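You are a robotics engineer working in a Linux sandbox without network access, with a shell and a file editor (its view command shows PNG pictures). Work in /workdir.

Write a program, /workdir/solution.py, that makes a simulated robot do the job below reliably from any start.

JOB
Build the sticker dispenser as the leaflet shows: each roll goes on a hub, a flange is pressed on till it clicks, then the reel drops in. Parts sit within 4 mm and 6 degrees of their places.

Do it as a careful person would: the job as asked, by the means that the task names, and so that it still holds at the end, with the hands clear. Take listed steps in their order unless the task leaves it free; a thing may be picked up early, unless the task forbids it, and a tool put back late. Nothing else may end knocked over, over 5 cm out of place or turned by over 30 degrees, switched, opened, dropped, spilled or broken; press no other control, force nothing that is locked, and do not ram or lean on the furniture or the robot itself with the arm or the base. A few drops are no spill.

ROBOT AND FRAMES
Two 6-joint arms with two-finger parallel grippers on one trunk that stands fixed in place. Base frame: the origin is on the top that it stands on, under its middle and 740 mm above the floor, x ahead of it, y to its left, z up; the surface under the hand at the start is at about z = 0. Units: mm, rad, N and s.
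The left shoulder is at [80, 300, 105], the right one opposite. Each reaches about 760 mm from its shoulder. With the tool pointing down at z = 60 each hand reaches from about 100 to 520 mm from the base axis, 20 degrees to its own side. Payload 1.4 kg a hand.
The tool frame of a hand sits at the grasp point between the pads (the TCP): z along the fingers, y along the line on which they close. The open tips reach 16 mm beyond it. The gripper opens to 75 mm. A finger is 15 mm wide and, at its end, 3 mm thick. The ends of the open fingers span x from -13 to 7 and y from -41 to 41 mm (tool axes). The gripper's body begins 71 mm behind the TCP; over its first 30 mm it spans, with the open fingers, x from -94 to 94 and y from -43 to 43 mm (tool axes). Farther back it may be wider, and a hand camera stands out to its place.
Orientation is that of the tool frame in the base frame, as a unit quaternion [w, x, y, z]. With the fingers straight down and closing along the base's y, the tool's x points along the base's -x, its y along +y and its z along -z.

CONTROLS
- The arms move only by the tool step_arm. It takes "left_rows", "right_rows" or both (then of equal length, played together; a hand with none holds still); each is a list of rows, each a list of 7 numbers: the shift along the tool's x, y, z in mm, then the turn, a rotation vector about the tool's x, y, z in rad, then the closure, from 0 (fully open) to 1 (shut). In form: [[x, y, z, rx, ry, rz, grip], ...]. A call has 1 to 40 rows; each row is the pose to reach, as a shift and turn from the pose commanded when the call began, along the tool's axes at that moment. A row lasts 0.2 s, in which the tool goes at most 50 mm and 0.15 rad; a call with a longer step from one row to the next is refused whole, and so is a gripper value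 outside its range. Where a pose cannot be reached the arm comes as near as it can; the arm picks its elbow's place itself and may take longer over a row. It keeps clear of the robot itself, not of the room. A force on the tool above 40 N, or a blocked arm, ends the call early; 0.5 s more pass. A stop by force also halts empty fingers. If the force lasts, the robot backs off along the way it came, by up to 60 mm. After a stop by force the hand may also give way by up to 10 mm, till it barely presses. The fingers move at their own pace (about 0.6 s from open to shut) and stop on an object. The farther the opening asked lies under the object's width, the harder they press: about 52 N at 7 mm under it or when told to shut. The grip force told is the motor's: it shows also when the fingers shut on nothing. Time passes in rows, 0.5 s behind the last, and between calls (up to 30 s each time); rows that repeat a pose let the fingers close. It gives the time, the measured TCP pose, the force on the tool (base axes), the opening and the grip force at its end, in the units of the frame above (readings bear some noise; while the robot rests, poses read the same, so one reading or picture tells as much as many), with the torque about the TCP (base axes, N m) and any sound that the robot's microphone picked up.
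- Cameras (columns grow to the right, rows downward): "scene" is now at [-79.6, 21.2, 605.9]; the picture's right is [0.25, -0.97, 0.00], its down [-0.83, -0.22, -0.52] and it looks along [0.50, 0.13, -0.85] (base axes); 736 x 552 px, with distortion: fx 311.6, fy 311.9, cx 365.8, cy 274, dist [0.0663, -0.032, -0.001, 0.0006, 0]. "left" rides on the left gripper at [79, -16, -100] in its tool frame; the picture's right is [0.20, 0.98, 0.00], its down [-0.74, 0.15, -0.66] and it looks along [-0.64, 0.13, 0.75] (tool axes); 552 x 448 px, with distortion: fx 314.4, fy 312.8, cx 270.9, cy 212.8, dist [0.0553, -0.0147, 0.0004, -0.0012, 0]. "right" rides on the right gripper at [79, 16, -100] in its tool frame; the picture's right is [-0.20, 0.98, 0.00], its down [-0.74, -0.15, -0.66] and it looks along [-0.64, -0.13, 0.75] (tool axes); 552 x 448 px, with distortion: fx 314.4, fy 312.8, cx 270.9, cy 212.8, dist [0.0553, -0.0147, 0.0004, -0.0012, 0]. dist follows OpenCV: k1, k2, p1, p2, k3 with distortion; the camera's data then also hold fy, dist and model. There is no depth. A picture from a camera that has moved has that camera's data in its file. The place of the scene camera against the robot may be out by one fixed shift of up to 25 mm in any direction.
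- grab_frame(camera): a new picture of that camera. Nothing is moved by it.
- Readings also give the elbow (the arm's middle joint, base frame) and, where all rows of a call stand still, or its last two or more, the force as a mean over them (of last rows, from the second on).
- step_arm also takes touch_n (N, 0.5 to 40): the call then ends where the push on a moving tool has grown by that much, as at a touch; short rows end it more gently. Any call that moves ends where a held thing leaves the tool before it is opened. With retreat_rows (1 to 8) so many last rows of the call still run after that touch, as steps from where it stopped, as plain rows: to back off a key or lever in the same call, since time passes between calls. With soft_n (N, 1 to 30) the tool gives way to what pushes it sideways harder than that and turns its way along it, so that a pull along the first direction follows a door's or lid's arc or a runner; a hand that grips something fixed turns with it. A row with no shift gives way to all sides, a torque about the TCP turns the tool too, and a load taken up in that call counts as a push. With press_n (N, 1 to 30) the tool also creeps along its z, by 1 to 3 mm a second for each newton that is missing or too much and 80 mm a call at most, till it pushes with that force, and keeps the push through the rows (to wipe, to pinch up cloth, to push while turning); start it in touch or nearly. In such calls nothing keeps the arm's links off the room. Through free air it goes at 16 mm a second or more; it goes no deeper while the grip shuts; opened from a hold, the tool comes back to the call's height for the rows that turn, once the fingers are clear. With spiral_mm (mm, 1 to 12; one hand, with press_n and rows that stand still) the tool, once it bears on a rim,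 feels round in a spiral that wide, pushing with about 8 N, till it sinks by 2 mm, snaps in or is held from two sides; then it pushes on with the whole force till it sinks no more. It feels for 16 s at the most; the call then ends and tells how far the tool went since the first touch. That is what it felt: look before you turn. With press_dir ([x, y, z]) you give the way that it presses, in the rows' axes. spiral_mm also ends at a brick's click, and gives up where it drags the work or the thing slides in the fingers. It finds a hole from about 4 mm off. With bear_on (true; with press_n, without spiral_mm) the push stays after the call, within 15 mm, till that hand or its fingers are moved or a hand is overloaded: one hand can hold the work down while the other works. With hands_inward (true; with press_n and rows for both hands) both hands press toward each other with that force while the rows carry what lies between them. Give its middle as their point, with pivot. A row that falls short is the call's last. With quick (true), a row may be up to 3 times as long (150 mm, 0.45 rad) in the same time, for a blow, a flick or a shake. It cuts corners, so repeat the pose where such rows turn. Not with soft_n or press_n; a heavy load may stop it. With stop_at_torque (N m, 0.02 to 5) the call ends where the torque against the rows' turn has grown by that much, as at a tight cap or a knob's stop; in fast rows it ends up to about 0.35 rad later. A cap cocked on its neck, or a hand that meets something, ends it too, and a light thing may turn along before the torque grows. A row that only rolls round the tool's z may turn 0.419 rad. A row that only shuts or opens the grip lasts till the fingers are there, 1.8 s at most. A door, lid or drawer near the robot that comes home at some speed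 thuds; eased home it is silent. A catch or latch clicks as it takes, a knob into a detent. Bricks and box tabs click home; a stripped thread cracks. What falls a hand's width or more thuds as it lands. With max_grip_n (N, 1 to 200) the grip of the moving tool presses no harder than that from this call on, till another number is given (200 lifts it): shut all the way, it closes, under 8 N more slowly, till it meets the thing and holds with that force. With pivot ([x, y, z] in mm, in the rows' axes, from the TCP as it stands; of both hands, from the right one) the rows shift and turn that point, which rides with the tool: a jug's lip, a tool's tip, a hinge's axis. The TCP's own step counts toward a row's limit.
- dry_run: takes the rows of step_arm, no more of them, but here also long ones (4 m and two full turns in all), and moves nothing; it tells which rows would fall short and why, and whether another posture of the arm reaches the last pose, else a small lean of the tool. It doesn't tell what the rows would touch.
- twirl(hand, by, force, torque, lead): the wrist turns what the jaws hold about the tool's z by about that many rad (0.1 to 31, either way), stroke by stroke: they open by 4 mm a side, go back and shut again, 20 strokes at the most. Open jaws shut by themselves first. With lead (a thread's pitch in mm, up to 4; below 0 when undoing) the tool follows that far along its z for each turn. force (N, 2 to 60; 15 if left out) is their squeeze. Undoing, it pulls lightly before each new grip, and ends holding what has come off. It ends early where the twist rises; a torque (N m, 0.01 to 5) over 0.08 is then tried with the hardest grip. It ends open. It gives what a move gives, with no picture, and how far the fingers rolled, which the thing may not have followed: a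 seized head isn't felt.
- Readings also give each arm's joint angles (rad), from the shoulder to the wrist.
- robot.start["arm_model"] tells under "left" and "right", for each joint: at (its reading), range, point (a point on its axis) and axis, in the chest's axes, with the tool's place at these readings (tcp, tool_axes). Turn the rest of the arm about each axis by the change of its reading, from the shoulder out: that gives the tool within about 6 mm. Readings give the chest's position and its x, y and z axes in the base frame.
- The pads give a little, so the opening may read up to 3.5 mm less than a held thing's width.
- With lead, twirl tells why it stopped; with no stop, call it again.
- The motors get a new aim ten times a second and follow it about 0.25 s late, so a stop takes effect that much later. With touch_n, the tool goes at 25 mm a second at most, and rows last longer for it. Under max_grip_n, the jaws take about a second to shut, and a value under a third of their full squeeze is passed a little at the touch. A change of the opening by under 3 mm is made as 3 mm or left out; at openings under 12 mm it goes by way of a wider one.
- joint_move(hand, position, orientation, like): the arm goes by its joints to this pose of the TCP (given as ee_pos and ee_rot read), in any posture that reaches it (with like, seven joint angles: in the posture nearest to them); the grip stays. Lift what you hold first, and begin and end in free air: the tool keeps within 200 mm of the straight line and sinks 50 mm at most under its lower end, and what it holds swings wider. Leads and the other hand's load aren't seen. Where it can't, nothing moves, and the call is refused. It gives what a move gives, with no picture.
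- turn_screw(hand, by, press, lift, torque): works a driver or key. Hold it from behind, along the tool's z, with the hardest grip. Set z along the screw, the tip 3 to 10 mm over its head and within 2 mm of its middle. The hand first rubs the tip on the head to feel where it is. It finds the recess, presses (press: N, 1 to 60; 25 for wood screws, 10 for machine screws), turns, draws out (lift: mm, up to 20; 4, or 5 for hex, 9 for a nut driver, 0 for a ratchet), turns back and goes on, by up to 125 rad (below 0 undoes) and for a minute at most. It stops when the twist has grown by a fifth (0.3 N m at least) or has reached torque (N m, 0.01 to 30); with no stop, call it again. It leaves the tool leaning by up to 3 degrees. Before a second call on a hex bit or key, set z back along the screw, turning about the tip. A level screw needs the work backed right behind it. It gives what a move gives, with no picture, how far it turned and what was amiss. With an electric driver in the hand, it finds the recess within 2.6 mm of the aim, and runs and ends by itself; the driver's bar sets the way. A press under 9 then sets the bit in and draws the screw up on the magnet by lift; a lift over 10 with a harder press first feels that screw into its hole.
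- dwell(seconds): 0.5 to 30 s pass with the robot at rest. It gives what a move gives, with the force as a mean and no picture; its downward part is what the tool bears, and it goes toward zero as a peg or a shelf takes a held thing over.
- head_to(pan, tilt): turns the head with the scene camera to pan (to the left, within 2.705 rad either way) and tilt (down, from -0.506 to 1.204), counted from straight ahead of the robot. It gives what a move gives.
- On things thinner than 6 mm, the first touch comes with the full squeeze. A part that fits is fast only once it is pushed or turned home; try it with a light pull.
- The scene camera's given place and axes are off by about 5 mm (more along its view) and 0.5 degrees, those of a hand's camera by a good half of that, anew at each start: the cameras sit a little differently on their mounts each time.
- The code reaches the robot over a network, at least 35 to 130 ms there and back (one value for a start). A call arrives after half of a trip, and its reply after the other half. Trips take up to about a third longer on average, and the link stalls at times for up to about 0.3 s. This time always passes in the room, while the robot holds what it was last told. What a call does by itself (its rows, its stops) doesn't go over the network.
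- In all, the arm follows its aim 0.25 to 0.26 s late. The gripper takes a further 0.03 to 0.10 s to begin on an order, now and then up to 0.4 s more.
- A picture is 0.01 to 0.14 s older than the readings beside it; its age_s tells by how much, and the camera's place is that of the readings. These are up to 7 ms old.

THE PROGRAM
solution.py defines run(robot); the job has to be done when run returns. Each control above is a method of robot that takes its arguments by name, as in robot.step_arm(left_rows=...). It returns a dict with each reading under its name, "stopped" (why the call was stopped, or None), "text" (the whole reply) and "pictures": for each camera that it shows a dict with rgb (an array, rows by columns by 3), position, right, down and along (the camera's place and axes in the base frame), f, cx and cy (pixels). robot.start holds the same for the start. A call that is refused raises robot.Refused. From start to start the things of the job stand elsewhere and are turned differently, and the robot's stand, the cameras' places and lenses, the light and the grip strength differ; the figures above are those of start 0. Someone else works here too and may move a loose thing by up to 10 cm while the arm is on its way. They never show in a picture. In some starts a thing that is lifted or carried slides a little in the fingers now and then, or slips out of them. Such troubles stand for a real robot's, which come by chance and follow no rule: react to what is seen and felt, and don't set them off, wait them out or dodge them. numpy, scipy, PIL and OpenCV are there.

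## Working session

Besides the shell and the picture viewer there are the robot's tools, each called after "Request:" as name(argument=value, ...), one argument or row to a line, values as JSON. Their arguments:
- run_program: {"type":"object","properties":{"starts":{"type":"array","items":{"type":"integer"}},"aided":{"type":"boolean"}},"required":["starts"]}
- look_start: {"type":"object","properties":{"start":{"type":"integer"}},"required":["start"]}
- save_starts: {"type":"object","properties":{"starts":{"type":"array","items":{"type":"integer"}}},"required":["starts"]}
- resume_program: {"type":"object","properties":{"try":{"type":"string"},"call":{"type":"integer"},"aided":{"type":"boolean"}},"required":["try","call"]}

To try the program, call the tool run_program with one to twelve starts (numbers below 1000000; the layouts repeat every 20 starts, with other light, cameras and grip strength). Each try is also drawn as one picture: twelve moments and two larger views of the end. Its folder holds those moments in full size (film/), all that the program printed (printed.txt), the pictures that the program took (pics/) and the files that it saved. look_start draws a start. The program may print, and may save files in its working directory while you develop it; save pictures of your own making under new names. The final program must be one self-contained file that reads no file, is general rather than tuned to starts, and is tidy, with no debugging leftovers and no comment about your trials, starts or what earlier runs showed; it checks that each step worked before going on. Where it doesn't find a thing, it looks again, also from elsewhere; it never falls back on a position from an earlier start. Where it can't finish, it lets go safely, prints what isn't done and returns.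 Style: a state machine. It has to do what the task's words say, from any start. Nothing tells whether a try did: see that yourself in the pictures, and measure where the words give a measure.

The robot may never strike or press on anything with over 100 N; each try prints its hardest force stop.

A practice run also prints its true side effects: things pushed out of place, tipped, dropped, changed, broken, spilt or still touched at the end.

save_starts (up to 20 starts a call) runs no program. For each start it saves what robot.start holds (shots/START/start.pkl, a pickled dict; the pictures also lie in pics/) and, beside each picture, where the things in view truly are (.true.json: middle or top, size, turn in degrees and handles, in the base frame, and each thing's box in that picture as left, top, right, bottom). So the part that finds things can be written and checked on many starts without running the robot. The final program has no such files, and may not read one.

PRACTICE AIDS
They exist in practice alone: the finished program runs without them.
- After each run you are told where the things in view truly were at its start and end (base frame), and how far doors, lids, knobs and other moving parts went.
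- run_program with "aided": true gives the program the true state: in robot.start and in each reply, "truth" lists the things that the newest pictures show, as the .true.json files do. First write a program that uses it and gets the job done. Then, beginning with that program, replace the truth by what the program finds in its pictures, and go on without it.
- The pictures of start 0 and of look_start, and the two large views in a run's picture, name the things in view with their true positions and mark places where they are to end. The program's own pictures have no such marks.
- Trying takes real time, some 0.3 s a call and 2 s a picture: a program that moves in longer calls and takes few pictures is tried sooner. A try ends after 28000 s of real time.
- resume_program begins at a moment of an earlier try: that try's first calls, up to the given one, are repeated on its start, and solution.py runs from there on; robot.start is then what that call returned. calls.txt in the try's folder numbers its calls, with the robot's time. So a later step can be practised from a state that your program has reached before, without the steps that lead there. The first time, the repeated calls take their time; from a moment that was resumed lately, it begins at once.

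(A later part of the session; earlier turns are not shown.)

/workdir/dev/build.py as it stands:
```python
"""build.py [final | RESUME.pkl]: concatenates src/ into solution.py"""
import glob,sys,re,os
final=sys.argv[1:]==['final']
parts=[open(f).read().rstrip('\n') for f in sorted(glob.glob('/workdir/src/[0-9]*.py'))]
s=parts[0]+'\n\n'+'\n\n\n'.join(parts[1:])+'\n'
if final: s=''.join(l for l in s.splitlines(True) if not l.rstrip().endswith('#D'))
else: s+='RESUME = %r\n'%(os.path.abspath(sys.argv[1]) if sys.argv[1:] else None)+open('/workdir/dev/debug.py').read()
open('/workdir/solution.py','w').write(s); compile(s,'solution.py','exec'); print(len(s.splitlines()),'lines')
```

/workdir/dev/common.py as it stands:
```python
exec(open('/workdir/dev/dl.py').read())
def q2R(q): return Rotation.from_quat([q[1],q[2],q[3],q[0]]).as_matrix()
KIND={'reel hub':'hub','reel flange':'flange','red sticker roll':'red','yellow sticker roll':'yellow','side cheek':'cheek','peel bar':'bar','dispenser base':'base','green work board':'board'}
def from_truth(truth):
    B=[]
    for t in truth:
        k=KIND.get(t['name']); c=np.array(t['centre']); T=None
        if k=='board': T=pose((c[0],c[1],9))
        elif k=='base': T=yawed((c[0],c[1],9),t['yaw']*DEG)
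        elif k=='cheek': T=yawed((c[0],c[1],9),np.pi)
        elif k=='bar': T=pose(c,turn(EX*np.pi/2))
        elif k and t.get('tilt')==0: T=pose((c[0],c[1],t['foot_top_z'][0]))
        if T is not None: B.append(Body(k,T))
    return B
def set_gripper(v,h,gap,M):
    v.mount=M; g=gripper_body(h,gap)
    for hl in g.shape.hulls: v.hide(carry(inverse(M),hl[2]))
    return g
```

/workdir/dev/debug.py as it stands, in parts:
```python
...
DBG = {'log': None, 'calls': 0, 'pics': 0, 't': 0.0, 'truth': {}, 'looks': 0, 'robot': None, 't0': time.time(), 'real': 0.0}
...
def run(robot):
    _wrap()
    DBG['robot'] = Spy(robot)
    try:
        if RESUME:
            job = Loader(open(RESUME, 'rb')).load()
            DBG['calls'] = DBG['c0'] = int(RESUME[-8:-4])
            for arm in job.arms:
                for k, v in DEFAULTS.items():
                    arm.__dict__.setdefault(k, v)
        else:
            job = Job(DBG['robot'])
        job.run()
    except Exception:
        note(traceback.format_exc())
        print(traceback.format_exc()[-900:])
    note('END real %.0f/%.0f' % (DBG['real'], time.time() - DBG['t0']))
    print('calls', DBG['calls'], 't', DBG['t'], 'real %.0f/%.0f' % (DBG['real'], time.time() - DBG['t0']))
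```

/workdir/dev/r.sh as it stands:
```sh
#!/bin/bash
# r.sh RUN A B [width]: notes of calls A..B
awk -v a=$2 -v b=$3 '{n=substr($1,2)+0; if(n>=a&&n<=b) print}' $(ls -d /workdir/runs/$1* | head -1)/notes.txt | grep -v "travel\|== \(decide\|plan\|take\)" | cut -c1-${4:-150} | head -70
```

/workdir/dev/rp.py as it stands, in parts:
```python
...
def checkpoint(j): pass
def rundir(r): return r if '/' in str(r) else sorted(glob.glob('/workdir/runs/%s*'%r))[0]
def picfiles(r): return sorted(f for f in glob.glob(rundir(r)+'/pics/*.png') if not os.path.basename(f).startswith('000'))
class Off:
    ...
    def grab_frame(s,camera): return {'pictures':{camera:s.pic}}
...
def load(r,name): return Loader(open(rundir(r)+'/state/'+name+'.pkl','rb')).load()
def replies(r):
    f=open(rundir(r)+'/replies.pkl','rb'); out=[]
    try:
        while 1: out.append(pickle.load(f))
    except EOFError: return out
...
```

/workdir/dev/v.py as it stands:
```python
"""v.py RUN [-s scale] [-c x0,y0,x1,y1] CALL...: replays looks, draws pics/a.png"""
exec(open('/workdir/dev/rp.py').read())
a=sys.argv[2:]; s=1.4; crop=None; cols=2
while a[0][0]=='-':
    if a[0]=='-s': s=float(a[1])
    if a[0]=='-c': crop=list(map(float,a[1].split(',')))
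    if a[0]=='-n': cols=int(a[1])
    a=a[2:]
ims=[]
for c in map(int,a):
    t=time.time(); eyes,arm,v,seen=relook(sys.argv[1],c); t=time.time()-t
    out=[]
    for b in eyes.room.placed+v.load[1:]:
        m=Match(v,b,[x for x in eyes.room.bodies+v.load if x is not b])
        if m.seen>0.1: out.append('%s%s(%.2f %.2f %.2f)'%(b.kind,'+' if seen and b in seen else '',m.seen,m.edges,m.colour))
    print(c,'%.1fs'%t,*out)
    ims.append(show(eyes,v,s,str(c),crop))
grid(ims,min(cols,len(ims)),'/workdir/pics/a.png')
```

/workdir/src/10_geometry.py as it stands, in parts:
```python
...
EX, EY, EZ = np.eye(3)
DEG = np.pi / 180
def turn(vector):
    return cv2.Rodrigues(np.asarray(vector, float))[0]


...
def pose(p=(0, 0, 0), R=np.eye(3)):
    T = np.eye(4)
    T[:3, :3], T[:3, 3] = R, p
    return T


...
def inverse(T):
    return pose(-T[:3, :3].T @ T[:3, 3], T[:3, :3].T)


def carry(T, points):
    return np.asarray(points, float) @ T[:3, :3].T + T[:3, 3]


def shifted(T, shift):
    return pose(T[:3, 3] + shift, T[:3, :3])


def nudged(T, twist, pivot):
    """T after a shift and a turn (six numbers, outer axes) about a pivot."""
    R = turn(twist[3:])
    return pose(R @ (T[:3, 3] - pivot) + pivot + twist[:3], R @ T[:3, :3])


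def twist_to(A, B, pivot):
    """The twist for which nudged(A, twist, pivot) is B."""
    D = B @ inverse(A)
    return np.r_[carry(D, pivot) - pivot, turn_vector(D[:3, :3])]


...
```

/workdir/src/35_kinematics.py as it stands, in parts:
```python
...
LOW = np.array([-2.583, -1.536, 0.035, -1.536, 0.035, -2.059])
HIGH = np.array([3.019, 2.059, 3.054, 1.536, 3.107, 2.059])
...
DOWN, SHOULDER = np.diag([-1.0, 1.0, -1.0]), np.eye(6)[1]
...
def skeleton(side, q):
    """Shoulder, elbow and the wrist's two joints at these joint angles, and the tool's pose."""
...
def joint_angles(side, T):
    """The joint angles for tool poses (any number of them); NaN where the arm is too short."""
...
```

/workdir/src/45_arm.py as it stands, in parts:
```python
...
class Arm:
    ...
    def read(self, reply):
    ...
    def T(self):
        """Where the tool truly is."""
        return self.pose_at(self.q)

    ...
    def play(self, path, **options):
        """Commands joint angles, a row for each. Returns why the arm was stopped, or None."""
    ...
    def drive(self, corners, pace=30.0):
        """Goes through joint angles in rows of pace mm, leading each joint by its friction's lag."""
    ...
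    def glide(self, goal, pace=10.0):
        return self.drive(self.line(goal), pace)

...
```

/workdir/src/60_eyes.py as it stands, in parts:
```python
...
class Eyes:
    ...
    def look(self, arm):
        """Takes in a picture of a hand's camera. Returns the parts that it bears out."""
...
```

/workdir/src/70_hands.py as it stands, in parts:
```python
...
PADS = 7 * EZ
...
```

View /workdir/pics/a.png

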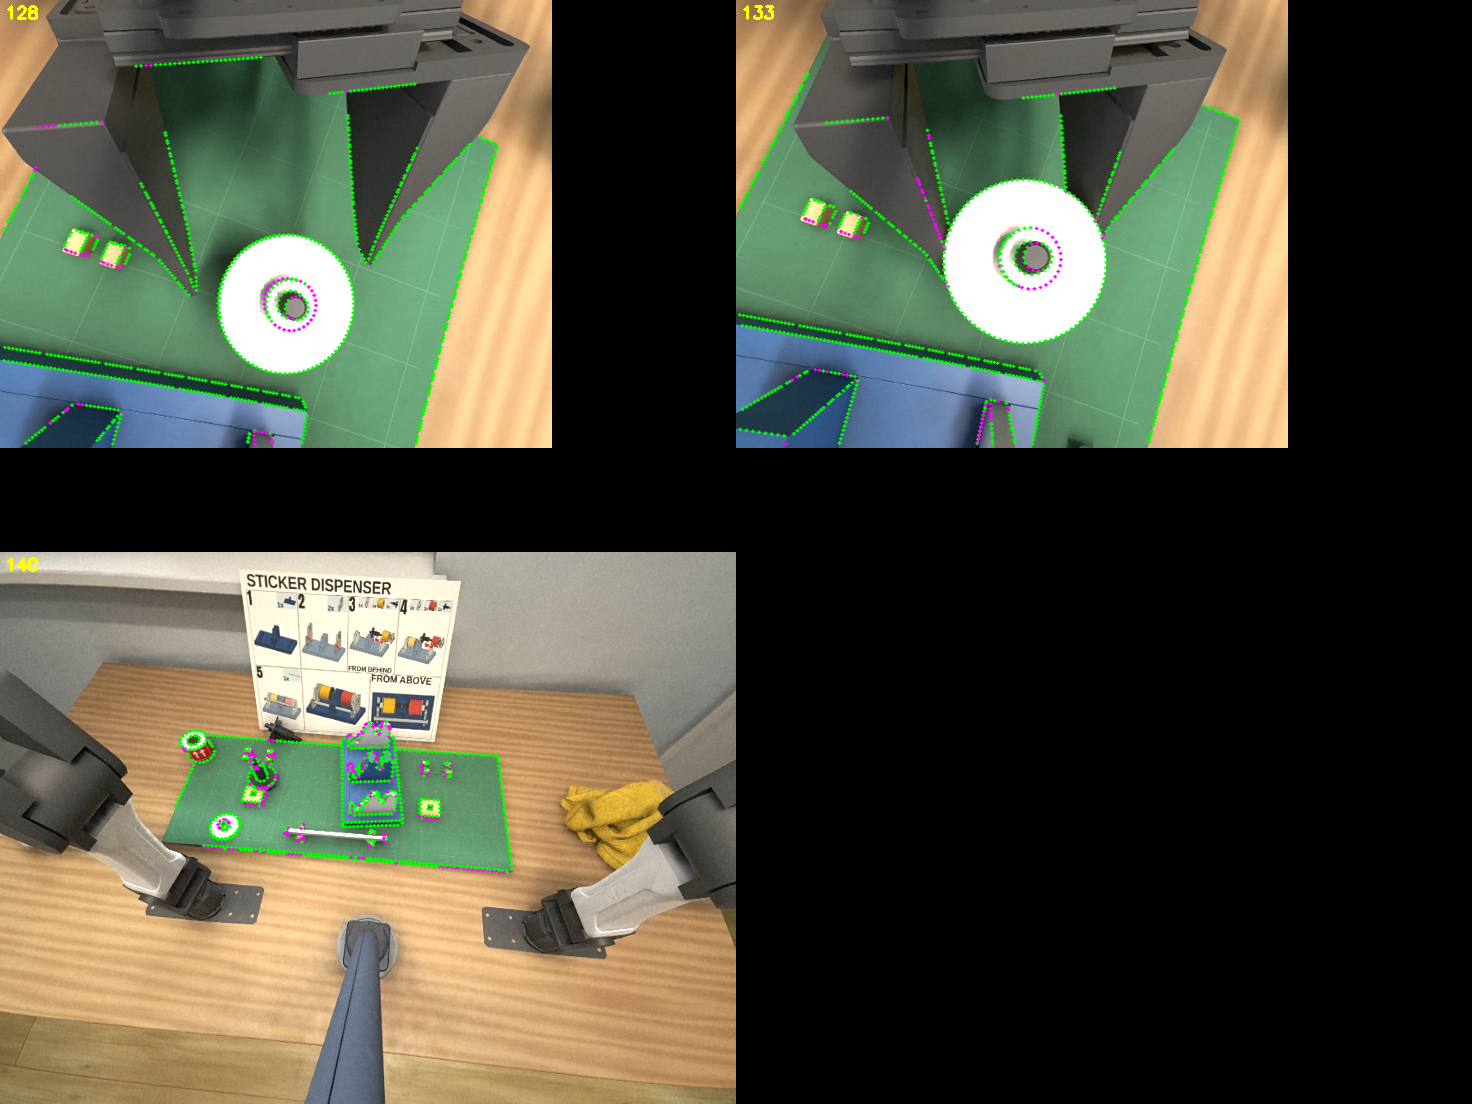

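```bash
cd /workdir && grep -n "PLAN the bar\|left the tool\|gap 1[01]\|left bar\|heard: th" runs/017_start25/notes.txt | tail -14 | cut -c1-170; for s in 21 38 24 32 34; do grep -h "PLAN the bar" runs/017_start$s/notes.txt | cut -c1-120; done; grep -c "heard: thud\|heard: pop" runs/017*/notes.txt | tr '\n' ' '; grep -h "MOVED\|LOST" runs/017_start{21,38,24,25,32,34,37,27}/notes.txt | cut -c1-140 | head -20
```

```text
392:[344 532s] PLAN the bar | bar [250.2  30.1  23. ] right lean 90 cost 6.01 to [341.3  30.6  48.2] base
398:[348 540s] gap 10.9 11 51.9
399:[349 542s] REPLY step_arm stopped in row 7 (right hand): the held thing left the tool; the commanded pose is now the measured one stopped in row 7 (right hand): the h
415:[363 567s] PLAN the bar | bar [250.7  30.4  23.2] right lean 75 cost 6.01 to [341.   30.7  48.2] base
422:[370 584s] gap 10.9 11 52.0
426:[373 588s] REPLY step_arm stopped in row 5 (right hand): the held thing left the tool; the commanded pose is now the measured one stopped in row 5 (right hand): the h
442:[385 610s] PLAN the bar | bar [270.1  21.   14.1] right lean 90 cost 10.45 to [341.   30.8  48.2] base
450:[389 622s] PLAN the bar | bar [262.1  30.   16. ] right lean 90 cost 10.62 to [341.1  30.9  48.3] base
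458:[396 630s] gap 10.5 11 52.1
474:[412 650s] left bar True True [0.9 0.1] true [  1.  -30.   39.5] err [ 0.1 -0.  -0.1]
485:[417 662s] left bar True True [0.7 0.1] true [  1.  -30.   39.5] err [ 0.3 -0.  -0.2]
[303 482s] PLAN the bar | bar [249.7 113.4  22.9] left lean 60 cost 9.51 to [399.9  85.5  48.4] base
[393 605s] PLAN the bar | bar [262.8  40.9  23. ] right lean 90 cost 6.06 to [377.   14.2  48.5] base
[285 521s] PLAN the bar | bar [263.9 229.7  22.9] left lean 90 cost 6.38 to [355.4 230.2  48.4] base
[410 623s] PLAN the bar | bar [189.   82.7  22.8] right lean 60 cost 7.9 to [326.9 103.2  48.5] base
[438 659s] PLAN the bar | bar [327.4 104.5  54.5] right lean 60 cost 9.51 to [327.  103.2  48.5] base
[464 689s] PLAN the bar | bar [327.5 105.5  54.8] right lean 60 cost 9.61 to [327.  102.9  48.5] base
[310 500s] PLAN the bar | bar [264.2 127.3  22.9] right lean 75 cost 6.0 to [355.7 128.   48.3] base
runs/017_start21/notes.txt:0 runs/017_start24/notes.txt:0 runs/017_start25/notes.txt:0 runs/017_start27/notes.txt:0 runs/017_start28/notes.txt:1 runs/017_start30/notes.txt:2 runs/017_start32/notes.txt:0 runs/017_start33/notes.txt:0 runs/017_start34/notes.txt:0 runs/017_start36/notes.txt:0 runs/017_start37/notes.txt:0 runs/017_start38/notes.txt:0 [80 169s]   look 39 r [0.3 0.4 0.4] [ 0.1  0.1 -0. ]  LOST cheek
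[65 112s]   overview 23 MOVED bar[249.  36.  16.]
```

```bash
cd /workdir && cat dev/s1.py; python3 dev/s1.py 017_start25 2>&1 | tail -12; dev/r.sh 017_start25 344 374 130 | head -34
```

```text
"""s1.py RUN..: true motion of loads in the hand (by readings)"""
exec(open('/workdir/dev/rp.py').read())
NM={'cheek':'side cheek','hub':'reel hub','yellow':'yellow sticker roll','red':'red sticker roll','flange':'reel flange','bar':'peel bar'}
for run in sys.argv[1:]:
    d=rundir(run); R=replies(d); cur=None; line=''
    for f in sorted(glob.glob(d+'/state/look*.pkl')):
        c=int(f[-8:-4]); eyes,arm,k=load(d,'look%04d'%c)
        if not arm.load: 
            if line and (big>2.9): print(run,line)
            line='';cur=None; continue
        tr=R[c-1][2].get('truth') or []
        tb=[t for t in tr if t['name']=='green work board']
        off=eyes.room.board.T[:3,3]-np.r_[tb[0]['centre'][:2],9] if tb else globals().get('off',0)
        guess=carry(arm.T,arm.load.centre)
        cs=[np.array(t['centre'])+off for t in tr if t['name']==NM[arm.load.kind]]
        if not cs: continue
        p=carry(inverse(arm.T),min(cs,key=lambda p:np.linalg.norm(p-guess)))
        if cur is None: cur=carry(arm.grasp.T,arm.load.shape.middle); line='%s%d %d:'%(arm.load.kind,len(arm.load.riders),c); big=0; n=0
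        n+=1
        if n<6: line+=' %s'%(p-cur).round().astype(int); big=max(big,np.linalg.norm(p-cur))
017_start25 cheek0 27: [0 1 0] [3 0 0] [ 1  0 -1] [2 0 0] [ 1  1 -1]
017_start25 cheek0 54: [0 0 0] [-1 -1  3] [1 1 2] [1 0 2] [-1 -1  2]
017_start25 hub2 155: [-1  0  3] [-4 -3  3] [-2 -1  3] [0 0 2] [0 0 3]
017_start25 hub0 182: [-1 -1 -1] [ 4 -5  2] [ 1 -1  1] [2 2 1] [1 0 1]
017_start25 red0 237: [ 0 -1  2] [-4  2 -3] [-3  0 -2] [-2 -1 -2] [-3 -1 -3]
017_start25 flange0 277: [ 0 -3  1] [1 2 2] [1 2 1] [-1  1  1] [-1  1  2]
017_start25 hub2 323: [-1 -1  3] [-2  1  4] [-4  2  4] [-1  0  3] [-2  0  3]
017_start25 bar0 398: [  1   0 -10] [  0   2 -12] [  2  -1 -10] [  2   0 -10] [  1   0 -11]
[344 532s]   overview 123
[344 532s] PLAN the bar | bar [250.2  30.1  23. ] right lean 90 cost 6.01 to [341.3  30.6  48.2] base
[346 536s]   look 124 r [ 1.  -1.1 -1.4] [-0.2  0.1 -0.3] bB
[346 536s] take miss 36.0 [0.9 1.5 3.5] [ 0.2 -0.3  0.4]
[347 538s] at grasp [ 1.  -0.3  0.9]
[348 540s] gap 10.9 11 51.9
[349 542s] REPLY step_arm stopped in row 7 (right hand): the held thing left the tool; the commanded pose is now the measured one 
[349 542s] TROUBLE the bar has slipped in the fingers
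[349 542s] == recover (603/774)
[355 556s]   overview 125
[355 556s] == search bar? (611/783)
[357 559s]   overview 126 NEW bar[257.  28.  16.]
[359 561s]   overview 127
[360 561s]   overview 128
[362 567s]   look 129 l [-1.5  1.6  0.2] [ 0.3 -0.6  0.2] bB bar*[-6.8  2.7 -6.3]
[363 567s]   overview 130
[363 567s] PLAN the bar | bar [250.7  30.4  23.2] right lean 75 cost 6.01 to [341.   30.7  48.2] base
[366 578s]   look 131 r [ 0.5 -1.2 -0.7] [-0.3 -0.  -0.2] bB
[366 578s] take miss 36.0 [ 0.6 -0.9  6.1] [ 0.7 -0.1  0. ]
[369 582s] at grasp [ 0.8 -0.8  0.5]
[370 584s] gap 10.9 11 52.0
[372 586s]   look 132 r [-0.7 -0.4 -1.6] [-0.3  0.1  0.1] b
[372 586s] == bring (631/808)
[373 588s] REPLY step_arm stopped in row 5 (right hand): the held thing left the tool; the commanded pose is now the measured one 
[373 588s] TROUBLE the bar has slipped in the fingers
[373 588s] == recover (633/810)
```

```bash
cd /workdir && python3 dev/v.py 017_start25 -s 1 -n 3 366 372 398 >/dev/null; cp pics/a.png pics/b.png; python3 dev/s1.py 017_start21 017_start38 017_start24 017_start32 017_start34 2>&1 | grep bar; cat > /tmp/t.py <<'E'
exec(open('/workdir/dev/rp.py').read())
for run,c in (('017_start25',372),('013_start1/',285),('017_start24',290),('017_start34',316),('017_start38',399)):
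  d=glob.glob('/workdir/runs/'+run.rstrip('/'))[0]; R=replies(d)
  for f in sorted(glob.glob(d+'/state/look*.pkl')):
    k=int(f[-8:-4])
    if c-2<=k<c+12:
        eyes,arm,_=load(d,'look%04d'%k)
        t=[t for t in R[k-1][2].get('truth') or [] if t['name']=='peel bar']
        if arm.load and t: print(run,k,{a:b for a,b in t[0].items() if a in('centre','tilt','yaw')},arm.T[:3,3].round(),arm.gap)
E
python3 /tmp/t.py
```

```text
017_start38 bar0 401: [ 1 -2  0] [-2  2 -2] [ 0  0 -2] [ 0 -1 -1] [ 0  0 -1]
017_start32 bar0 423: [ 2 -1  0] [-3  0 -1] [1 0 0] [0 0 0] [ 0  0 -1]
017_start32 bar0 449: [2 0 3] [ 3 -1  3] [ 4 -1  4] [ 3 -1  3] [ 4 -1  5]
017_start32 bar0 473: [ 3 -2  6] [ 2 -1  6] [2 0 6] [2 0 6] [2 0 6]
017_start25 372 {'centre': [255.0, 29.0, 45.0], 'yaw': -90.0, 'tilt': 11} [252. -19.  55.] 10.9
013_start1/ 285 {'centre': [252.0, 130.0, 47.0], 'yaw': -90.0, 'tilt': 11} [259. 160.  55.] 10.8
017_start24 294 {'centre': [255.0, 230.0, 48.0], 'yaw': -90.0, 'tilt': 11} [265. 277.  57.] 11.0
017_start24 296 {'centre': [343.0, 231.0, 93.0], 'yaw': -91.0, 'tilt': 44} [349. 280. 100.] 11.0
017_start24 298 {'centre': [342.0, 231.0, 66.0], 'yaw': -90.0, 'tilt': 40} [348. 278.  75.] 11.0
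017_start34 319 {'centre': [254.0, 128.0, 43.0], 'yaw': -90.0, 'tilt': 11} [264.  76.  54.] 10.9
017_start34 321 {'centre': [345.0, 131.0, 116.0], 'yaw': -90.0, 'tilt': 28} [353.  78. 120.] 10.9
017_start34 323 {'centre': [344.0, 128.0, 66.0], 'yaw': -90.0, 'tilt': 26} [352.  76.  74.] 10.9
017_start34 326 {'centre': [344.0, 130.0, 66.0], 'yaw': -90.0, 'tilt': 25} [353.  78.  75.] 10.9
017_start38 401 {'centre': [255.0, 30.0, 47.0], 'yaw': -90.0, 'tilt': 11} [262.  -5.  56.] 10.9
017_start38 403 {'centre': [365.0, 4.0, 105.0], 'yaw': -86.0, 'tilt': 43} [374. -34. 110.] 10.9
017_start38 405 {'centre': [366.0, 1.0, 66.0], 'yaw': -87.0, 'tilt': 40} [374. -36.  73.] 10.9
017_start38 407 {'centre': [368.0, 4.0, 67.0], 'yaw': -87.0, 'tilt': 40} [375. -33.  73.] 10.9
017_start38 409 {'centre': [367.0, 3.0, 56.0], 'yaw': -87.0, 'tilt': 40} [375. -34.  63.] 10.9
```

View /workdir/pics/b.png

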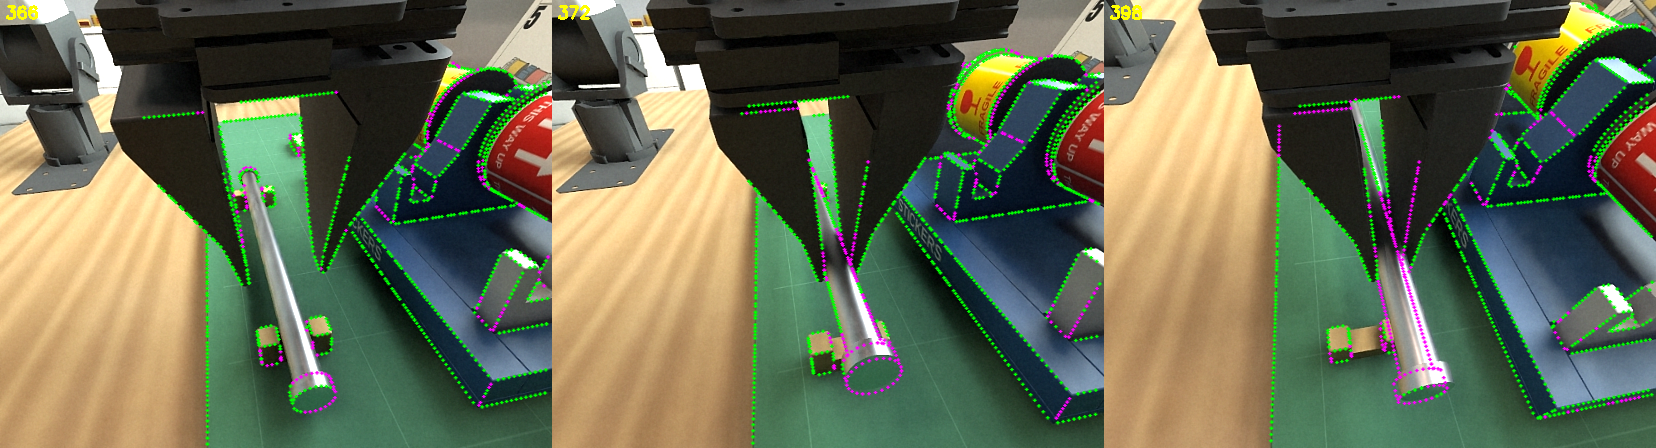

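```bash
cd /workdir && cat > solution.py <<'E'
def run(robot):
    print([l for l in robot.start['text'].splitlines() if 'stop' in l or 'heard' in l or 'gap' in l or l.startswith('t:')])
E
```

```text
(no output)
```

Request:
resume_program(
  try="017_start30",
  call=134,
)

```text
start 30: the program ran to its end; ended at 218 s after 0 calls; force stops 1, the hardest at 47 N; side effects: sticker roll on the floor; reel flange on the floor; picture: runs/018_start30/film.png
truly, at the start (base frame, mm): dispenser base middle [346.0, 24.0, 52.0], turned -173.0 degrees; side cheek middle [390.0, 280.0, 49.0], turned 180.0 degrees; reel hub middle [323.0, 253.0, 53.0], turned -2.0 degrees; yellow sticker roll middle [335.0, -232.0, 30.0], turned 155.0 degrees; side cheek middle [390.0, -120.0, 49.0], turned 180.0 degrees; reel hub middle [285.0, -105.0, 55.0], turned 90.0 degrees; red sticker roll middle [390.0, 412.0, 30.0], turned 76.0 degrees; peel bar middle [204.0, 80.0, 23.0], turned -90.0 degrees; reel flange middle [209.0, 306.0, 15.0], turned -88.0 degrees; reel flange middle [117.0, -133.0, 6.0], turned 87.0 degrees; yellow t-shirt middle [279.0, -478.0, 32.0], its own corners (two of the hem, then the upper outer ends) [[275.0, -399.0, 1.0], [283.0, -471.0, 1.0], [181.0, -527.0, 1.0], [356.0, -423.0, 1.0]], the middle of its top edge [257.0, -562.0, 5.0], 20% lying open; green work board middle [305.0, 80.0, 12.0], turned -90.0 degrees; sticker dispenser leaflet middle [576.0, 92.0, 133.0], turned -90.0 degrees; duster middle [232.0, 645.0, 20.0], its own corners [[291.0, 668.0, 1.0], [351.0, 613.0, 24.0], [156.0, 598.0, 1.0], [232.0, 745.0, 1.0]], 23% lying open
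truly, at the end (base frame, mm): dispenser base middle [346.0, 24.0, 52.0], turned -173.0 degrees; side cheek middle [432.0, 35.0, 55.0], turned -173.0 degrees; reel hub middle [323.0, 253.0, 53.0], turned -2.0 degrees; side cheek middle [260.0, 12.0, 55.0], turned -173.0 degrees; red sticker roll middle [390.0, 412.0, 30.0], turned 76.0 degrees; peel bar middle [204.0, 80.0, 23.0], turned -90.0 degrees; reel flange middle [209.0, 306.0, 15.0], turned -88.0 degrees; duster middle [232.0, 645.0, 20.0], its own corners [[291.0, 668.0, 1.0], [351.0, 613.0, 24.0], [156.0, 598.0, 1.0], [232.0, 745.0, 1.0]], 23% lying open; green work board middle [305.0, 80.0, 12.0], turned -90.0 degrees; yellow t-shirt middle [279.0, -478.0, 32.0], its own corners (two of the hem, then the upper outer ends) [[275.0, -399.0, 1.0], [283.0, -471.0, 1.0], [181.0, -527.0, 1.0], [356.0, -423.0, 1.0]], the middle of its top edge [257.0, -562.0, 5.0], 20% lying open; sticker dispenser leaflet middle [576.0, 92.0, 133.0], turned -90.0 degrees
['t: 217.8', 'left_finger_gap: 19.2', 'right_finger_gap: 55.2', 'heard: pop, thud, thud, thud, thud', 'stops so far: 1, the hardest at 47 N', 'stopped in row 11 (right hand): the force on the tool passed its limit at 47 N (the readings are from after the stop); the commanded pose is now the measured one']
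```

Request:
resume_program(
  try="017_start28",
  call=185,
)

```text
start 28: the program ran to its end; ended at 290 s after 0 calls; force stops 2, the hardest at 40 N; side effects: none; picture: runs/019_start28/film.png
truly, at the start (base frame, mm): dispenser base middle [375.0, 30.0, 52.0], turned -90.0 degrees; side cheek middle [440.0, 230.0, 49.0], turned 180.0 degrees; reel hub middle [428.0, 171.0, 28.0], turned -175.0 degrees; yellow sticker roll middle [362.0, -292.0, 30.0], turned -112.0 degrees; side cheek middle [440.0, -170.0, 49.0], turned 180.0 degrees; reel hub middle [411.0, -144.0, 44.0], turned 93.0 degrees; red sticker roll middle [402.0, 346.0, 30.0], turned -128.0 degrees; peel bar middle [254.0, 30.0, 23.0], turned -90.0 degrees; reel flange middle [196.0, 260.0, 11.0], turned 98.0 degrees; reel flange middle [213.0, -189.0, 15.0], turned 63.0 degrees; yellow t-shirt middle [329.0, -528.0, 32.0], its own corners (two of the hem, then the upper outer ends) [[325.0, -449.0, 1.0], [333.0, -521.0, 1.0], [231.0, -577.0, 1.0], [406.0, -473.0, 1.0]], the middle of its top edge [307.0, -612.0, 5.0], 20% lying open; green work board middle [355.0, 30.0, 12.0], turned -90.0 degrees; sticker dispenser leaflet middle [631.0, 86.0, 133.0], turned -90.0 degrees; duster middle [282.0, 595.0, 20.0], its own corners [[341.0, 618.0, 1.0], [401.0, 563.0, 24.0], [206.0, 548.0, 1.0], [282.0, 695.0, 1.0]], 23% lying open
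truly, at the end (base frame, mm): dispenser base middle [375.0, 30.0, 52.0], turned -90.0 degrees; side cheek middle [375.0, 117.0, 55.0], turned -90.0 degrees; reel hub middle [428.0, 170.0, 28.0], turned -175.0 degrees; yellow sticker roll middle [403.0, -490.0, 35.0], turned 26.0 degrees; side cheek middle [375.0, -57.0, 55.0], turned -90.0 degrees; reel hub middle [398.0, -478.0, 35.0], turned 30.0 degrees; red sticker roll middle [402.0, 346.0, 30.0], turned -128.0 degrees; peel bar middle [254.0, 30.0, 23.0], turned -90.0 degrees; reel flange middle [513.0, -567.0, 34.0], turned 160.0 degrees; green work board middle [355.0, 30.0, 12.0], turned -90.0 degrees; yellow t-shirt middle [330.0, -534.0, 30.0], its own corners (two of the hem, then the upper outer ends) [[322.0, -456.0, 1.0], [332.0, -529.0, 1.0], [231.0, -579.0, 1.0], [410.0, -478.0, 1.0]], the middle of its top edge [304.0, -616.0, 5.0], 21% lying open; sticker dispenser leaflet middle [631.0, 86.0, 133.0], turned -90.0 degrees
['t: 289.6', 'left_finger_gap: 46.3', 'right_finger_gap: 28.8', 'heard: pop, thud', 'stops so far: 2, the hardest at 40 N', 'stopped in row 5 (left hand): the force on the tool passed its limit at 40 N (the readings are from after the stop); the commanded pose is now the measured one']
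```

```bash
cd /workdir && cat > dev/mk.py <<'E'
"""mk.py RUN STATE body.py: solution = library + a test body with job loaded from a state"""
import subprocess,sys,glob
d=sorted(glob.glob('/workdir/runs/%s*'%sys.argv[1]))[0]
subprocess.run(['python3','/workdir/dev/build.py',d+'/state/'+sys.argv[2]+'.pkl'])
s=open('/workdir/solution.py').read().replace('        job.run()\n','        test(job, DBG["robot"])\n')
open('/workdir/solution.py','w').write(s+'\n'+open(sys.argv[3]).read())
E
cat > /tmp/body.py <<'E'
def rel(robot,arm,names):
    r=robot.grab_frame(camera=arm.name); T=arm.T; out=[]
    for n in names:
        c=[carry(inverse(T),np.array(t['centre'])+OFF) for t in r.get('truth',[]) if t['name']==n]
        out.append(min(c,key=np.linalg.norm).round(1) if c else None)
    return out
def test(job,robot):
    global OFF
    arm=job.current.arm; f=open('/workdir/runs/017_start30/replies.pkl','rb')
    for k in range(134): e=pickle.load(f)
    rows=np.array(e[1]['right_rows']); T0=skeleton(-1,arm.aim)[1]
    path=[joint_angles(-1,T0@pose(r[:3],turn(r[3:6]))) for r in rows]
    OFF=job.room.board.T[:3,3]-(305,80,9)
    N=('reel hub','yellow sticker roll','reel flange')
    print(rel(robot,arm,N)); arm.read(robot.dwell(seconds=6)); print('after dwell',rel(robot,arm,N))
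    for k in range(0,24,2):
        s=arm.play(path[k:k+2]); print(k,arm.T[:3,3],arm.gap,arm.force,*rel(robot,arm,N),s and s[:70])
        if s: break
E
python3 dev/mk.py 017_start30 job_bring0133 /tmp/body.py
```

```text
2489 lines
```

Request:
resume_program(
  try="017_start30",
  call=133,
  aided=true,
)

```text
start 30: the program ran to its end; ended at 223 s after 7 calls; force stops 1, the hardest at 40 N; side effects: sticker roll on the floor; reel hub on the floor; reel flange on the floor; picture: runs/020_start30/film.png
truly, at the start (base frame, mm): dispenser base middle [346.0, 24.0, 52.0], turned -173.0 degrees; side cheek middle [390.0, 280.0, 49.0], turned 180.0 degrees; reel hub middle [323.0, 253.0, 53.0], turned -2.0 degrees; yellow sticker roll middle [335.0, -232.0, 30.0], turned 155.0 degrees; side cheek middle [390.0, -120.0, 49.0], turned 180.0 degrees; reel hub middle [285.0, -105.0, 55.0], turned 90.0 degrees; red sticker roll middle [390.0, 412.0, 30.0], turned 76.0 degrees; peel bar middle [204.0, 80.0, 23.0], turned -90.0 degrees; reel flange middle [209.0, 306.0, 15.0], turned -88.0 degrees; reel flange middle [117.0, -133.0, 6.0], turned 87.0 degrees; yellow t-shirt middle [279.0, -478.0, 32.0], its own corners (two of the hem, then the upper outer ends) [[275.0, -399.0, 1.0], [283.0, -471.0, 1.0], [181.0, -527.0, 1.0], [356.0, -423.0, 1.0]], the middle of its top edge [257.0, -562.0, 5.0], 20% lying open; green work board middle [305.0, 80.0, 12.0], turned -90.0 degrees; sticker dispenser leaflet middle [576.0, 92.0, 133.0], turned -90.0 degrees; duster middle [232.0, 645.0, 20.0], its own corners [[291.0, 668.0, 1.0], [351.0, 613.0, 24.0], [156.0, 598.0, 1.0], [232.0, 745.0, 1.0]], 23% lying open
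truly, at the end (base frame, mm): dispenser base middle [345.0, 24.0, 52.0], turned -173.0 degrees; side cheek middle [432.0, 35.0, 55.0], turned -173.0 degrees; reel hub middle [323.0, 253.0, 53.0], turned -2.0 degrees; side cheek middle [259.0, 5.0, 62.0], turned -173.0 degrees; red sticker roll middle [390.0, 412.0, 30.0], turned 76.0 degrees; peel bar middle [204.0, 80.0, 23.0], turned -90.0 degrees; reel flange middle [209.0, 306.0, 15.0], turned -88.0 degrees; green work board middle [305.0, 80.0, 12.0], turned -90.0 degrees; duster middle [232.0, 645.0, 20.0], its own corners [[291.0, 668.0, 1.0], [351.0, 613.0, 24.0], [156.0, 598.0, 1.0], [232.0, 745.0, 1.0]], 23% lying open; sticker dispenser leaflet middle [576.0, 92.0, 133.0], turned -90.0 degrees; yellow t-shirt middle [279.0, -478.0, 32.0], its own corners (two of the hem, then the upper outer ends) [[275.0, -399.0, 1.0], [283.0, -471.0, 1.0], [181.0, -527.0, 1.0], [356.0, -423.0, 1.0]], the middle of its top edge [257.0, -562.0, 5.0], 20% lying open
[array([-0.8, -1.5, 11.7]), array([-0.3, -1.5, 10.9]), array([ 15.4,  -1.1, -11.1])]
after dwell [array([-1. , -1.9, 12.1]), array([-0.9, -1.1, 11. ]), array([ 15.2,  -1.5, -10.7])]
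0 [294.6 -95.7 114. ] 53.3 [ 1.7 -0.1 -1.9] [ 0.4 -1.9 12. ] [ 0.5 -0.9 11. ] [ 16.4  -1.5 -11.2] None
2 [314.1 -99.5 100.1] 56.2 [5.6 0.4 1.3] [231.  194.2 217. ] [1722.5 -389.1 1699.4] [314.9 119.8 285.5] stopped in row 2 (right hand): the force on the tool passed its limit 
calls 140 t 223.3 real 18/200
```

```bash
cd /workdir && cat > dev/s2.py <<'E'
"""s2.py RUN..: change of the estimated in-hand pose per carry (max shift mm / turn deg), with the true shift at the last look"""
exec(open('/workdir/dev/rp.py').read())
NM={'cheek':'side cheek','hub':'reel hub','yellow':'yellow sticker roll','red':'red sticker roll','flange':'reel flange','bar':'peel bar'}
for run in sys.argv[1:]:
    d=rundir(run); R=replies(d); rec=[]; out=[]
    for f in sorted(glob.glob(d+'/state/look*.pkl')):
        c=int(f[-8:-4]); eyes,arm,k=load(d,'look%04d'%c)
        if arm.load:
            tw=twist_to(arm.grasp.T,arm.load.T,PADS); rec.append((c,arm.load.kind[0 if arm.load.kind!='bar' else slice(3)]+str(len(arm.load.riders) or ''),tw))
        elif rec:
            tw=rec[min(len(rec)-1,3)][2]; out.append('%s@%d %.0f/%.0f'%(rec[0][1],rec[0][0],np.linalg.norm(tw[:3]),abs(tw[4])/DEG)); rec=[]
    print(run[4:],' | '.join(out))
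E
python3 dev/s2.py 013_start18 013_start1 017_start{21,24,25,27,28,30,32,33,34,36,37,38} | cut -c1-260
```

```text
start18 c@27 1/0 | c@53 1/0 | h@82 4/1 | y@121 1/1 | f@167 1/0 | h2@196 3/0 | h@224 0/0 | r@252 2/0 | f@280 1/0 | h2@307 2/0
start1 c@27 1/1 | c@53 1/0 | h@78 2/0 | y@100 1/0 | f@126 2/0 | h2@155 3/1 | h@188 0/0 | r@209 1/0 | f@229 1/0 | h2@260 1/0 | bar@285 0/0 | bar@303 4/2
start21 c@35 1/0 | c@61 1/0 | h@88 1/0 | y@117 1/0 | f@149 1/0 | h2@176 4/1 | h@205 2/0 | r@228 1/0 | f@252 1/0 | h2@285 2/0 | bar@310 1/0
start24 c@34 4/0 | c@94 1/0 | y@115 7/1 | f@141 2/0 | h2@167 5/1 | r@193 1/0 | f@229 2/0 | h2@259 4/1 | bar@294 0/0
start25 c@27 1/1 | c@54 2/0 | h@77 1/0 | y@103 1/1 | f@125 1/0 | h2@155 3/1 | h@182 0/0 | r@237 3/0 | f@277 1/1 | f@295 1/0 | h2@323 3/2 | bar@372 1/0 | bar@398 1/0
start27 c@24 1/0 | c@54 1/0 | y@79 1/1
start28 c@26 4/1 | c@55 3/1 | h@92 1/0 | y@119 3/1 | f@156 1/0
start30 c@26 2/0 | c@49 5/0 | y@80 1/2 | f@108 1/0 | h2@133 2/0 | h@177 2/1
start32 c@28 1/0 | c@50 1/0 | h@72 1/0 | y@109 2/0 | f@129 1/0 | h2@157 3/0 | h@182 3/3 | h@204 1/0 | r@295 1/0 | f@316 1/0 | h2@346 3/0 | h2@386 1/1 | bar@423 0/0 | bar@449 1/0 | bar@473 0/0
start33 c@26 1/0 | c@58 1/0 | c@77 3/0 | h@98 2/0 | y@125 2/1 | f@151 1/0 | f@219 1/0 | h1@337 2/0 | h1@454 2/1 | h1@577 1/1 | bar@666 0/0
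start34 c@33 1/1 | c@56 1/0 | h@82 1/0 | y@113 3/1 | f@137 1/0 | h2@168 3/0 | h2@187 3/1 | h@216 1/0 | r@239 1/0 | f@261 1/0 | h2@288 4/1 | bar@319 1/0
start36 c@32 2/0 | c@54 3/0 | c@77 2/0 | y@103 1/2 | f@127 1/0 | f@211 2/0
start37 c@28 2/0 | c@50 0/0 | y@75 1/1 | f@102 1/0 | h2@133 3/1 | h@165 1/0 | r@195 2/1
start38 c@26 2/0 | c@50 1/0 | h@76 1/0 | y@106 1/0 | f@138 1/0 | h2@168 2/1 | h@203 0/1 | r@316 10/10 | f@344 1/0 | h2@368 2/1 | bar@401 1/0
```

```bash
cd /workdir && cat > /tmp/body.py <<'E'
def test(job,robot):
    arm=job.current.arm; T0=arm.T; c=carry(T0,PADS)
    def say(tag,s):
        print(tag,round(DBG['t'],1),arm.T[:3,3],arm.gap,arm.force,s and s[:60]); return s
    for tag,w in (('tilt+',T0[:3,1]*0.3),('tilt-',-T0[:3,1]*0.3),('roll',EZ*0.5),('back',0*EZ)):
        if say(tag,arm.glide(nudged(T0,np.r_[0,0,0,w],c),25)): return
    for up in range(8,120,8):
        if say('up %d'%up,arm.glide(shifted(T0,EZ*up),4)): return
E
python3 dev/mk.py 017_start30 job_bring0133 /tmp/body.py
```

```text
2489 lines
```

Request:
resume_program(
  try="017_start30",
  call=133,
)

```text
start 30: the program ran to its end; ended at 243 s after 17 calls; force stops 0; side effects: sticker roll is still touched; picture: runs/021_start30/film.png
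truly, at the start (base frame, mm): dispenser base middle [346.0, 24.0, 52.0], turned -173.0 degrees; side cheek middle [390.0, 280.0, 49.0], turned 180.0 degrees; reel hub middle [323.0, 253.0, 53.0], turned -2.0 degrees; yellow sticker roll middle [335.0, -232.0, 30.0], turned 155.0 degrees; side cheek middle [390.0, -120.0, 49.0], turned 180.0 degrees; reel hub middle [285.0, -105.0, 55.0], turned 90.0 degrees; red sticker roll middle [390.0, 412.0, 30.0], turned 76.0 degrees; peel bar middle [204.0, 80.0, 23.0], turned -90.0 degrees; reel flange middle [209.0, 306.0, 15.0], turned -88.0 degrees; reel flange middle [117.0, -133.0, 6.0], turned 87.0 degrees; yellow t-shirt middle [279.0, -478.0, 32.0], its own corners (two of the hem, then the upper outer ends) [[275.0, -399.0, 1.0], [283.0, -471.0, 1.0], [181.0, -527.0, 1.0], [356.0, -423.0, 1.0]], the middle of its top edge [257.0, -562.0, 5.0], 20% lying open; green work board middle [305.0, 80.0, 12.0], turned -90.0 degrees; sticker dispenser leaflet middle [576.0, 92.0, 133.0], turned -90.0 degrees; duster middle [232.0, 645.0, 20.0], its own corners [[291.0, 668.0, 1.0], [351.0, 613.0, 24.0], [156.0, 598.0, 1.0], [232.0, 745.0, 1.0]], 23% lying open
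truly, at the end (base frame, mm): dispenser base middle [346.0, 24.0, 52.0], turned -173.0 degrees; side cheek middle [432.0, 35.0, 55.0], turned -173.0 degrees; reel hub middle [323.0, 253.0, 53.0], turned -2.0 degrees; yellow sticker roll middle [290.0, -106.0, 179.0], turned -156.0 degrees; side cheek middle [260.0, 12.0, 55.0], turned -173.0 degrees; reel hub middle [289.0, -105.0, 178.0], turned 85.0 degrees; red sticker roll middle [390.0, 412.0, 30.0], turned 76.0 degrees; peel bar middle [204.0, 80.0, 23.0], turned -90.0 degrees; reel flange middle [209.0, 306.0, 15.0], turned -88.0 degrees; reel flange middle [289.0, -105.0, 206.0], turned 84.0 degrees; duster middle [232.0, 645.0, 20.0], its own corners [[291.0, 668.0, 1.0], [351.0, 613.0, 24.0], [156.0, 598.0, 1.0], [232.0, 745.0, 1.0]], 23% lying open; green work board middle [305.0, 80.0, 12.0], turned -90.0 degrees; sticker dispenser leaflet middle [576.0, 92.0, 133.0], turned -90.0 degrees; yellow t-shirt middle [279.0, -478.0, 32.0], its own corners (two of the hem, then the upper outer ends) [[275.0, -399.0, 1.0], [283.0, -471.0, 1.0], [181.0, -527.0, 1.0], [356.0, -423.0, 1.0]], the middle of its top edge [257.0, -562.0, 5.0], 20% lying open
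tilt+ 216.0 [295.6 -97.   79.7] 53.3 [ 0.  -0.1 -0.5] None
tilt- 219.3 [295.  -93.   85.4] 53.0 [-0.7 -0.2 -0.6] None
roll 222.1 [297.5 -94.7  82.2] 53.0 [-3.  -1.2 -2. ] None
back 224.7 [294.7 -96.3  81.8] 53.0 [ 2.8  1.1 -1.9] None
up 8 226.6 [294.2 -95.1  91.3] 53.0 [ 0.1 -1.6 -2.2] None
up 16 228.2 [295.2 -95.  100. ] 53.0 [-0.3 -0.7 -3.6] None
up 24 229.4 [294.8 -95.7 107.8] 53.0 [ 2.   1.5 -1. ] None
up 32 230.6 [294.7 -95.3 116.1] 53.0 [ 6.   0.1 -1.8] None
up 40 231.9 [295.3 -95.7 123.7] 53.0 [-0.8 -0.2 -2.5] None
up 48 233.1 [294.9 -95.3 132.2] 53.0 [-0.5 -0.8 -2.2] None
up 56 234.3 [294.7 -95.3 139.4] 53.0 [-0.7 -0.1 -1.9] None
up 64 235.7 [295.4 -95.9 147.6] 53.0 [ 2.3  1.1 -0.9] None
up 72 237.2 [295.7 -96.1 156.1] 53.0 [-5.2  0.  -3.9] None
up 80 238.5 [294.7 -94.7 163.9] 53.0 [-1.8 -0.3 -2.7] None
up 88 239.7 [294.7 -94.8 171.3] 53.0 [-2.7 -0.4 -4.9] None
up 96 241.1 [295.1 -95.7 179.4] 53.0 [-0.8 -0.7 -2.5] None
up 104 242.7 [297.6 -94.  186.4] 53.0 [-6.1 -1.7 -4.7] None
Traceback (most recent call last):
  File "solution.py", line 2484, in run
    test(job, DBG["robot"])
    ~~~~^^^^^^^^^^^^^^^^^^^
  File "solution.py", line 2498, in test
    if say('up %d'%up,arm.glide(shifted(T0,EZ*up),4)): return
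                      ~~~~~~~~~^^^^^^^^^^^^^^^^^^^^^
  File "solution.py", line 1218, in glide
    return self.drive(self.line(goal), pace)
                      ~~~~~~~~~^^^^^^
  File "solution.py", line 1214, in line
    raise Trouble('a move is out of reach')
<run_path>.Trouble: a move is out of reach

calls 150 t 242.7 real 58/59
```

```bash
cd /workdir && cat > /tmp/body.py <<'E'
def test(job,robot):
    arm=job.current.arm; q0=arm.q-SHOULDER*0.3; rng=np.random.default_rng(0)
    print(arm.load.kind,arm.grasp.lean,arm.gap)
    s=arm.drive([q0],28)
    for k in range(40):
        if s: break
        q=np.clip(q0+rng.uniform(-1,1,6)*[0.25,0.04,0.1,0.5,0.5,1.5]-SHOULDER*0.05,LOW+0.1,HIGH-0.1)
        s=arm.drive([q],28)
        if k%8==7:
            job.eyes.look(arm); print(k,round(DBG['t']),arm.gap,twist_to(arm.grasp.T,arm.load.T,PADS)*[1,1,1,57,57,57])
    print('end',k,DBG['t'],arm.gap,s and s[:80])
E
ls runs/017_start34/state | grep bring | tr '\n' ' '; python3 dev/mk.py 017_start34 job_bring0168 /tmp/body.py
```

```text
job_bring0033.pkl job_bring0056.pkl job_bring0082.pkl job_bring0113.pkl job_bring0137.pkl job_bring0168.pkl job_bring0187.pkl job_bring0216.pkl job_bring0239.pkl job_bring0261.pkl job_bring0288.pkl job_bring0319.pkl 2489 lines
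```

Request:
resume_program(
  try="017_start34",
  call=168,
)

```text
start 34: the program ran to its end; ended at 396 s after 46 calls; force stops 0; side effects: sticker roll is still touched; reel flange is still touched; picture: runs/022_start34/film.png
truly, at the start (base frame, mm): dispenser base middle [375.0, 130.0, 52.0], turned -90.0 degrees; side cheek middle [440.0, 330.0, 49.0], turned 180.0 degrees; reel hub middle [375.0, 322.0, 53.0], turned 162.0 degrees; yellow sticker roll middle [510.0, -142.0, 27.0], turned 24.0 degrees; side cheek middle [440.0, -70.0, 49.0], turned 180.0 degrees; reel hub middle [366.0, -57.0, 53.0], turned 37.0 degrees; red sticker roll middle [261.0, 302.0, 30.0], turned -123.0 degrees; peel bar middle [254.0, 130.0, 23.0], turned -90.0 degrees; reel flange middle [229.0, 528.0, 6.0], turned -29.0 degrees; reel flange middle [197.0, -219.0, 11.0], turned 61.0 degrees; yellow t-shirt middle [329.0, -428.0, 32.0], its own corners (two of the hem, then the upper outer ends) [[325.0, -349.0, 1.0], [333.0, -421.0, 1.0], [231.0, -477.0, 1.0], [406.0, -373.0, 1.0]], the middle of its top edge [307.0, -512.0, 5.0], 20% lying open; green work board middle [355.0, 130.0, 12.0], turned -90.0 degrees; sticker dispenser leaflet middle [631.0, 134.0, 133.0], turned -91.0 degrees; duster middle [282.0, 695.0, 20.0], its own corners [[341.0, 718.0, 1.0], [401.0, 663.0, 24.0], [206.0, 648.0, 1.0], [282.0, 795.0, 1.0]], 23% lying open
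truly, at the end (base frame, mm): dispenser base middle [375.0, 130.0, 52.0], turned -90.0 degrees; side cheek middle [375.0, 217.0, 55.0], turned -90.0 degrees; reel hub middle [375.0, 322.0, 53.0], turned 162.0 degrees; yellow sticker roll middle [344.0, -117.0, 190.0], turned -8.0 degrees; side cheek middle [375.0, 43.0, 55.0], turned -90.0 degrees; reel hub middle [344.0, -117.0, 189.0], turned -1.0 degrees; red sticker roll middle [261.0, 302.0, 30.0], turned -122.0 degrees; peel bar middle [254.0, 130.0, 23.0], turned -90.0 degrees; reel flange middle [351.0, -116.0, 217.0], turned -171.0 degrees; reel flange middle [197.0, -219.0, 11.0], turned 61.0 degrees; duster middle [282.0, 695.0, 20.0], its own corners [[341.0, 718.0, 1.0], [401.0, 663.0, 24.0], [206.0, 648.0, 1.0], [282.0, 795.0, 1.0]], 23% lying open; green work board middle [355.0, 130.0, 12.0], turned -90.0 degrees; yellow t-shirt middle [329.0, -428.0, 32.0], its own corners (two of the hem, then the upper outer ends) [[325.0, -349.0, 1.0], [333.0, -421.0, 1.0], [231.0, -477.0, 1.0], [406.0, -373.0, 1.0]], the middle of its top edge [307.0, -512.0, 5.0], 20% lying open; sticker dispenser leaflet middle [631.0, 134.0, 133.0], turned -91.0 degrees
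hub 36 53.2
7 293 53.2 [-1.2 -0.3  2.4  0.2 -0.7  0.2]
15 316 53.2 [-1.2 -0.3  2.4  0.3 -0.7  0.3]
23 341 53.2 [-1.2 -0.4  2.4  0.3 -0.6  0.3]
31 371 53.2 [-1.2 -0.4  2.4  0.3 -0.6  0.3]
39 396 53.2 [-1.2 -0.4  2.4  0.3 -0.7  0.3]
end 39 395.9 53.2 None
calls 214 t 395.9 real 226/493
```

```bash
cd /workdir && cat > /tmp/body.py <<'E'
def test(job,robot):
    arm=job.current.arm; q0=arm.q-SHOULDER*0.3; rng=np.random.default_rng(0)
    print(arm.load.kind,arm.grasp.lean,arm.gap)
    s=arm.drive([q0],28); last=0
    for k in range(30):
        if s: break
        q=np.clip(q0+rng.uniform(-1,1,6)*[0.2,0.04,0.1,0.3,0.3,0.8]-SHOULDER*0.05,LOW+0.1,HIGH-0.1)
        s=arm.drive([q],28)
        if not s:
            job.eyes.look(arm); tw=twist_to(arm.grasp.T,arm.load.T,PADS)*[1,1,1,57,57,57]
            if np.abs(tw-last).max()>1: print(k,round(DBG['t']),arm.gap,tw)
            last=tw
    print('end',k,DBG['t'],arm.gap,arm.T[:3,3],s and s[:80],[l for l in arm.reply['text'].splitlines() if 'heard' in l])
E
python3 dev/mk.py 017_start30 job_bring0080 /tmp/body.py
```

```text
2489 lines
```

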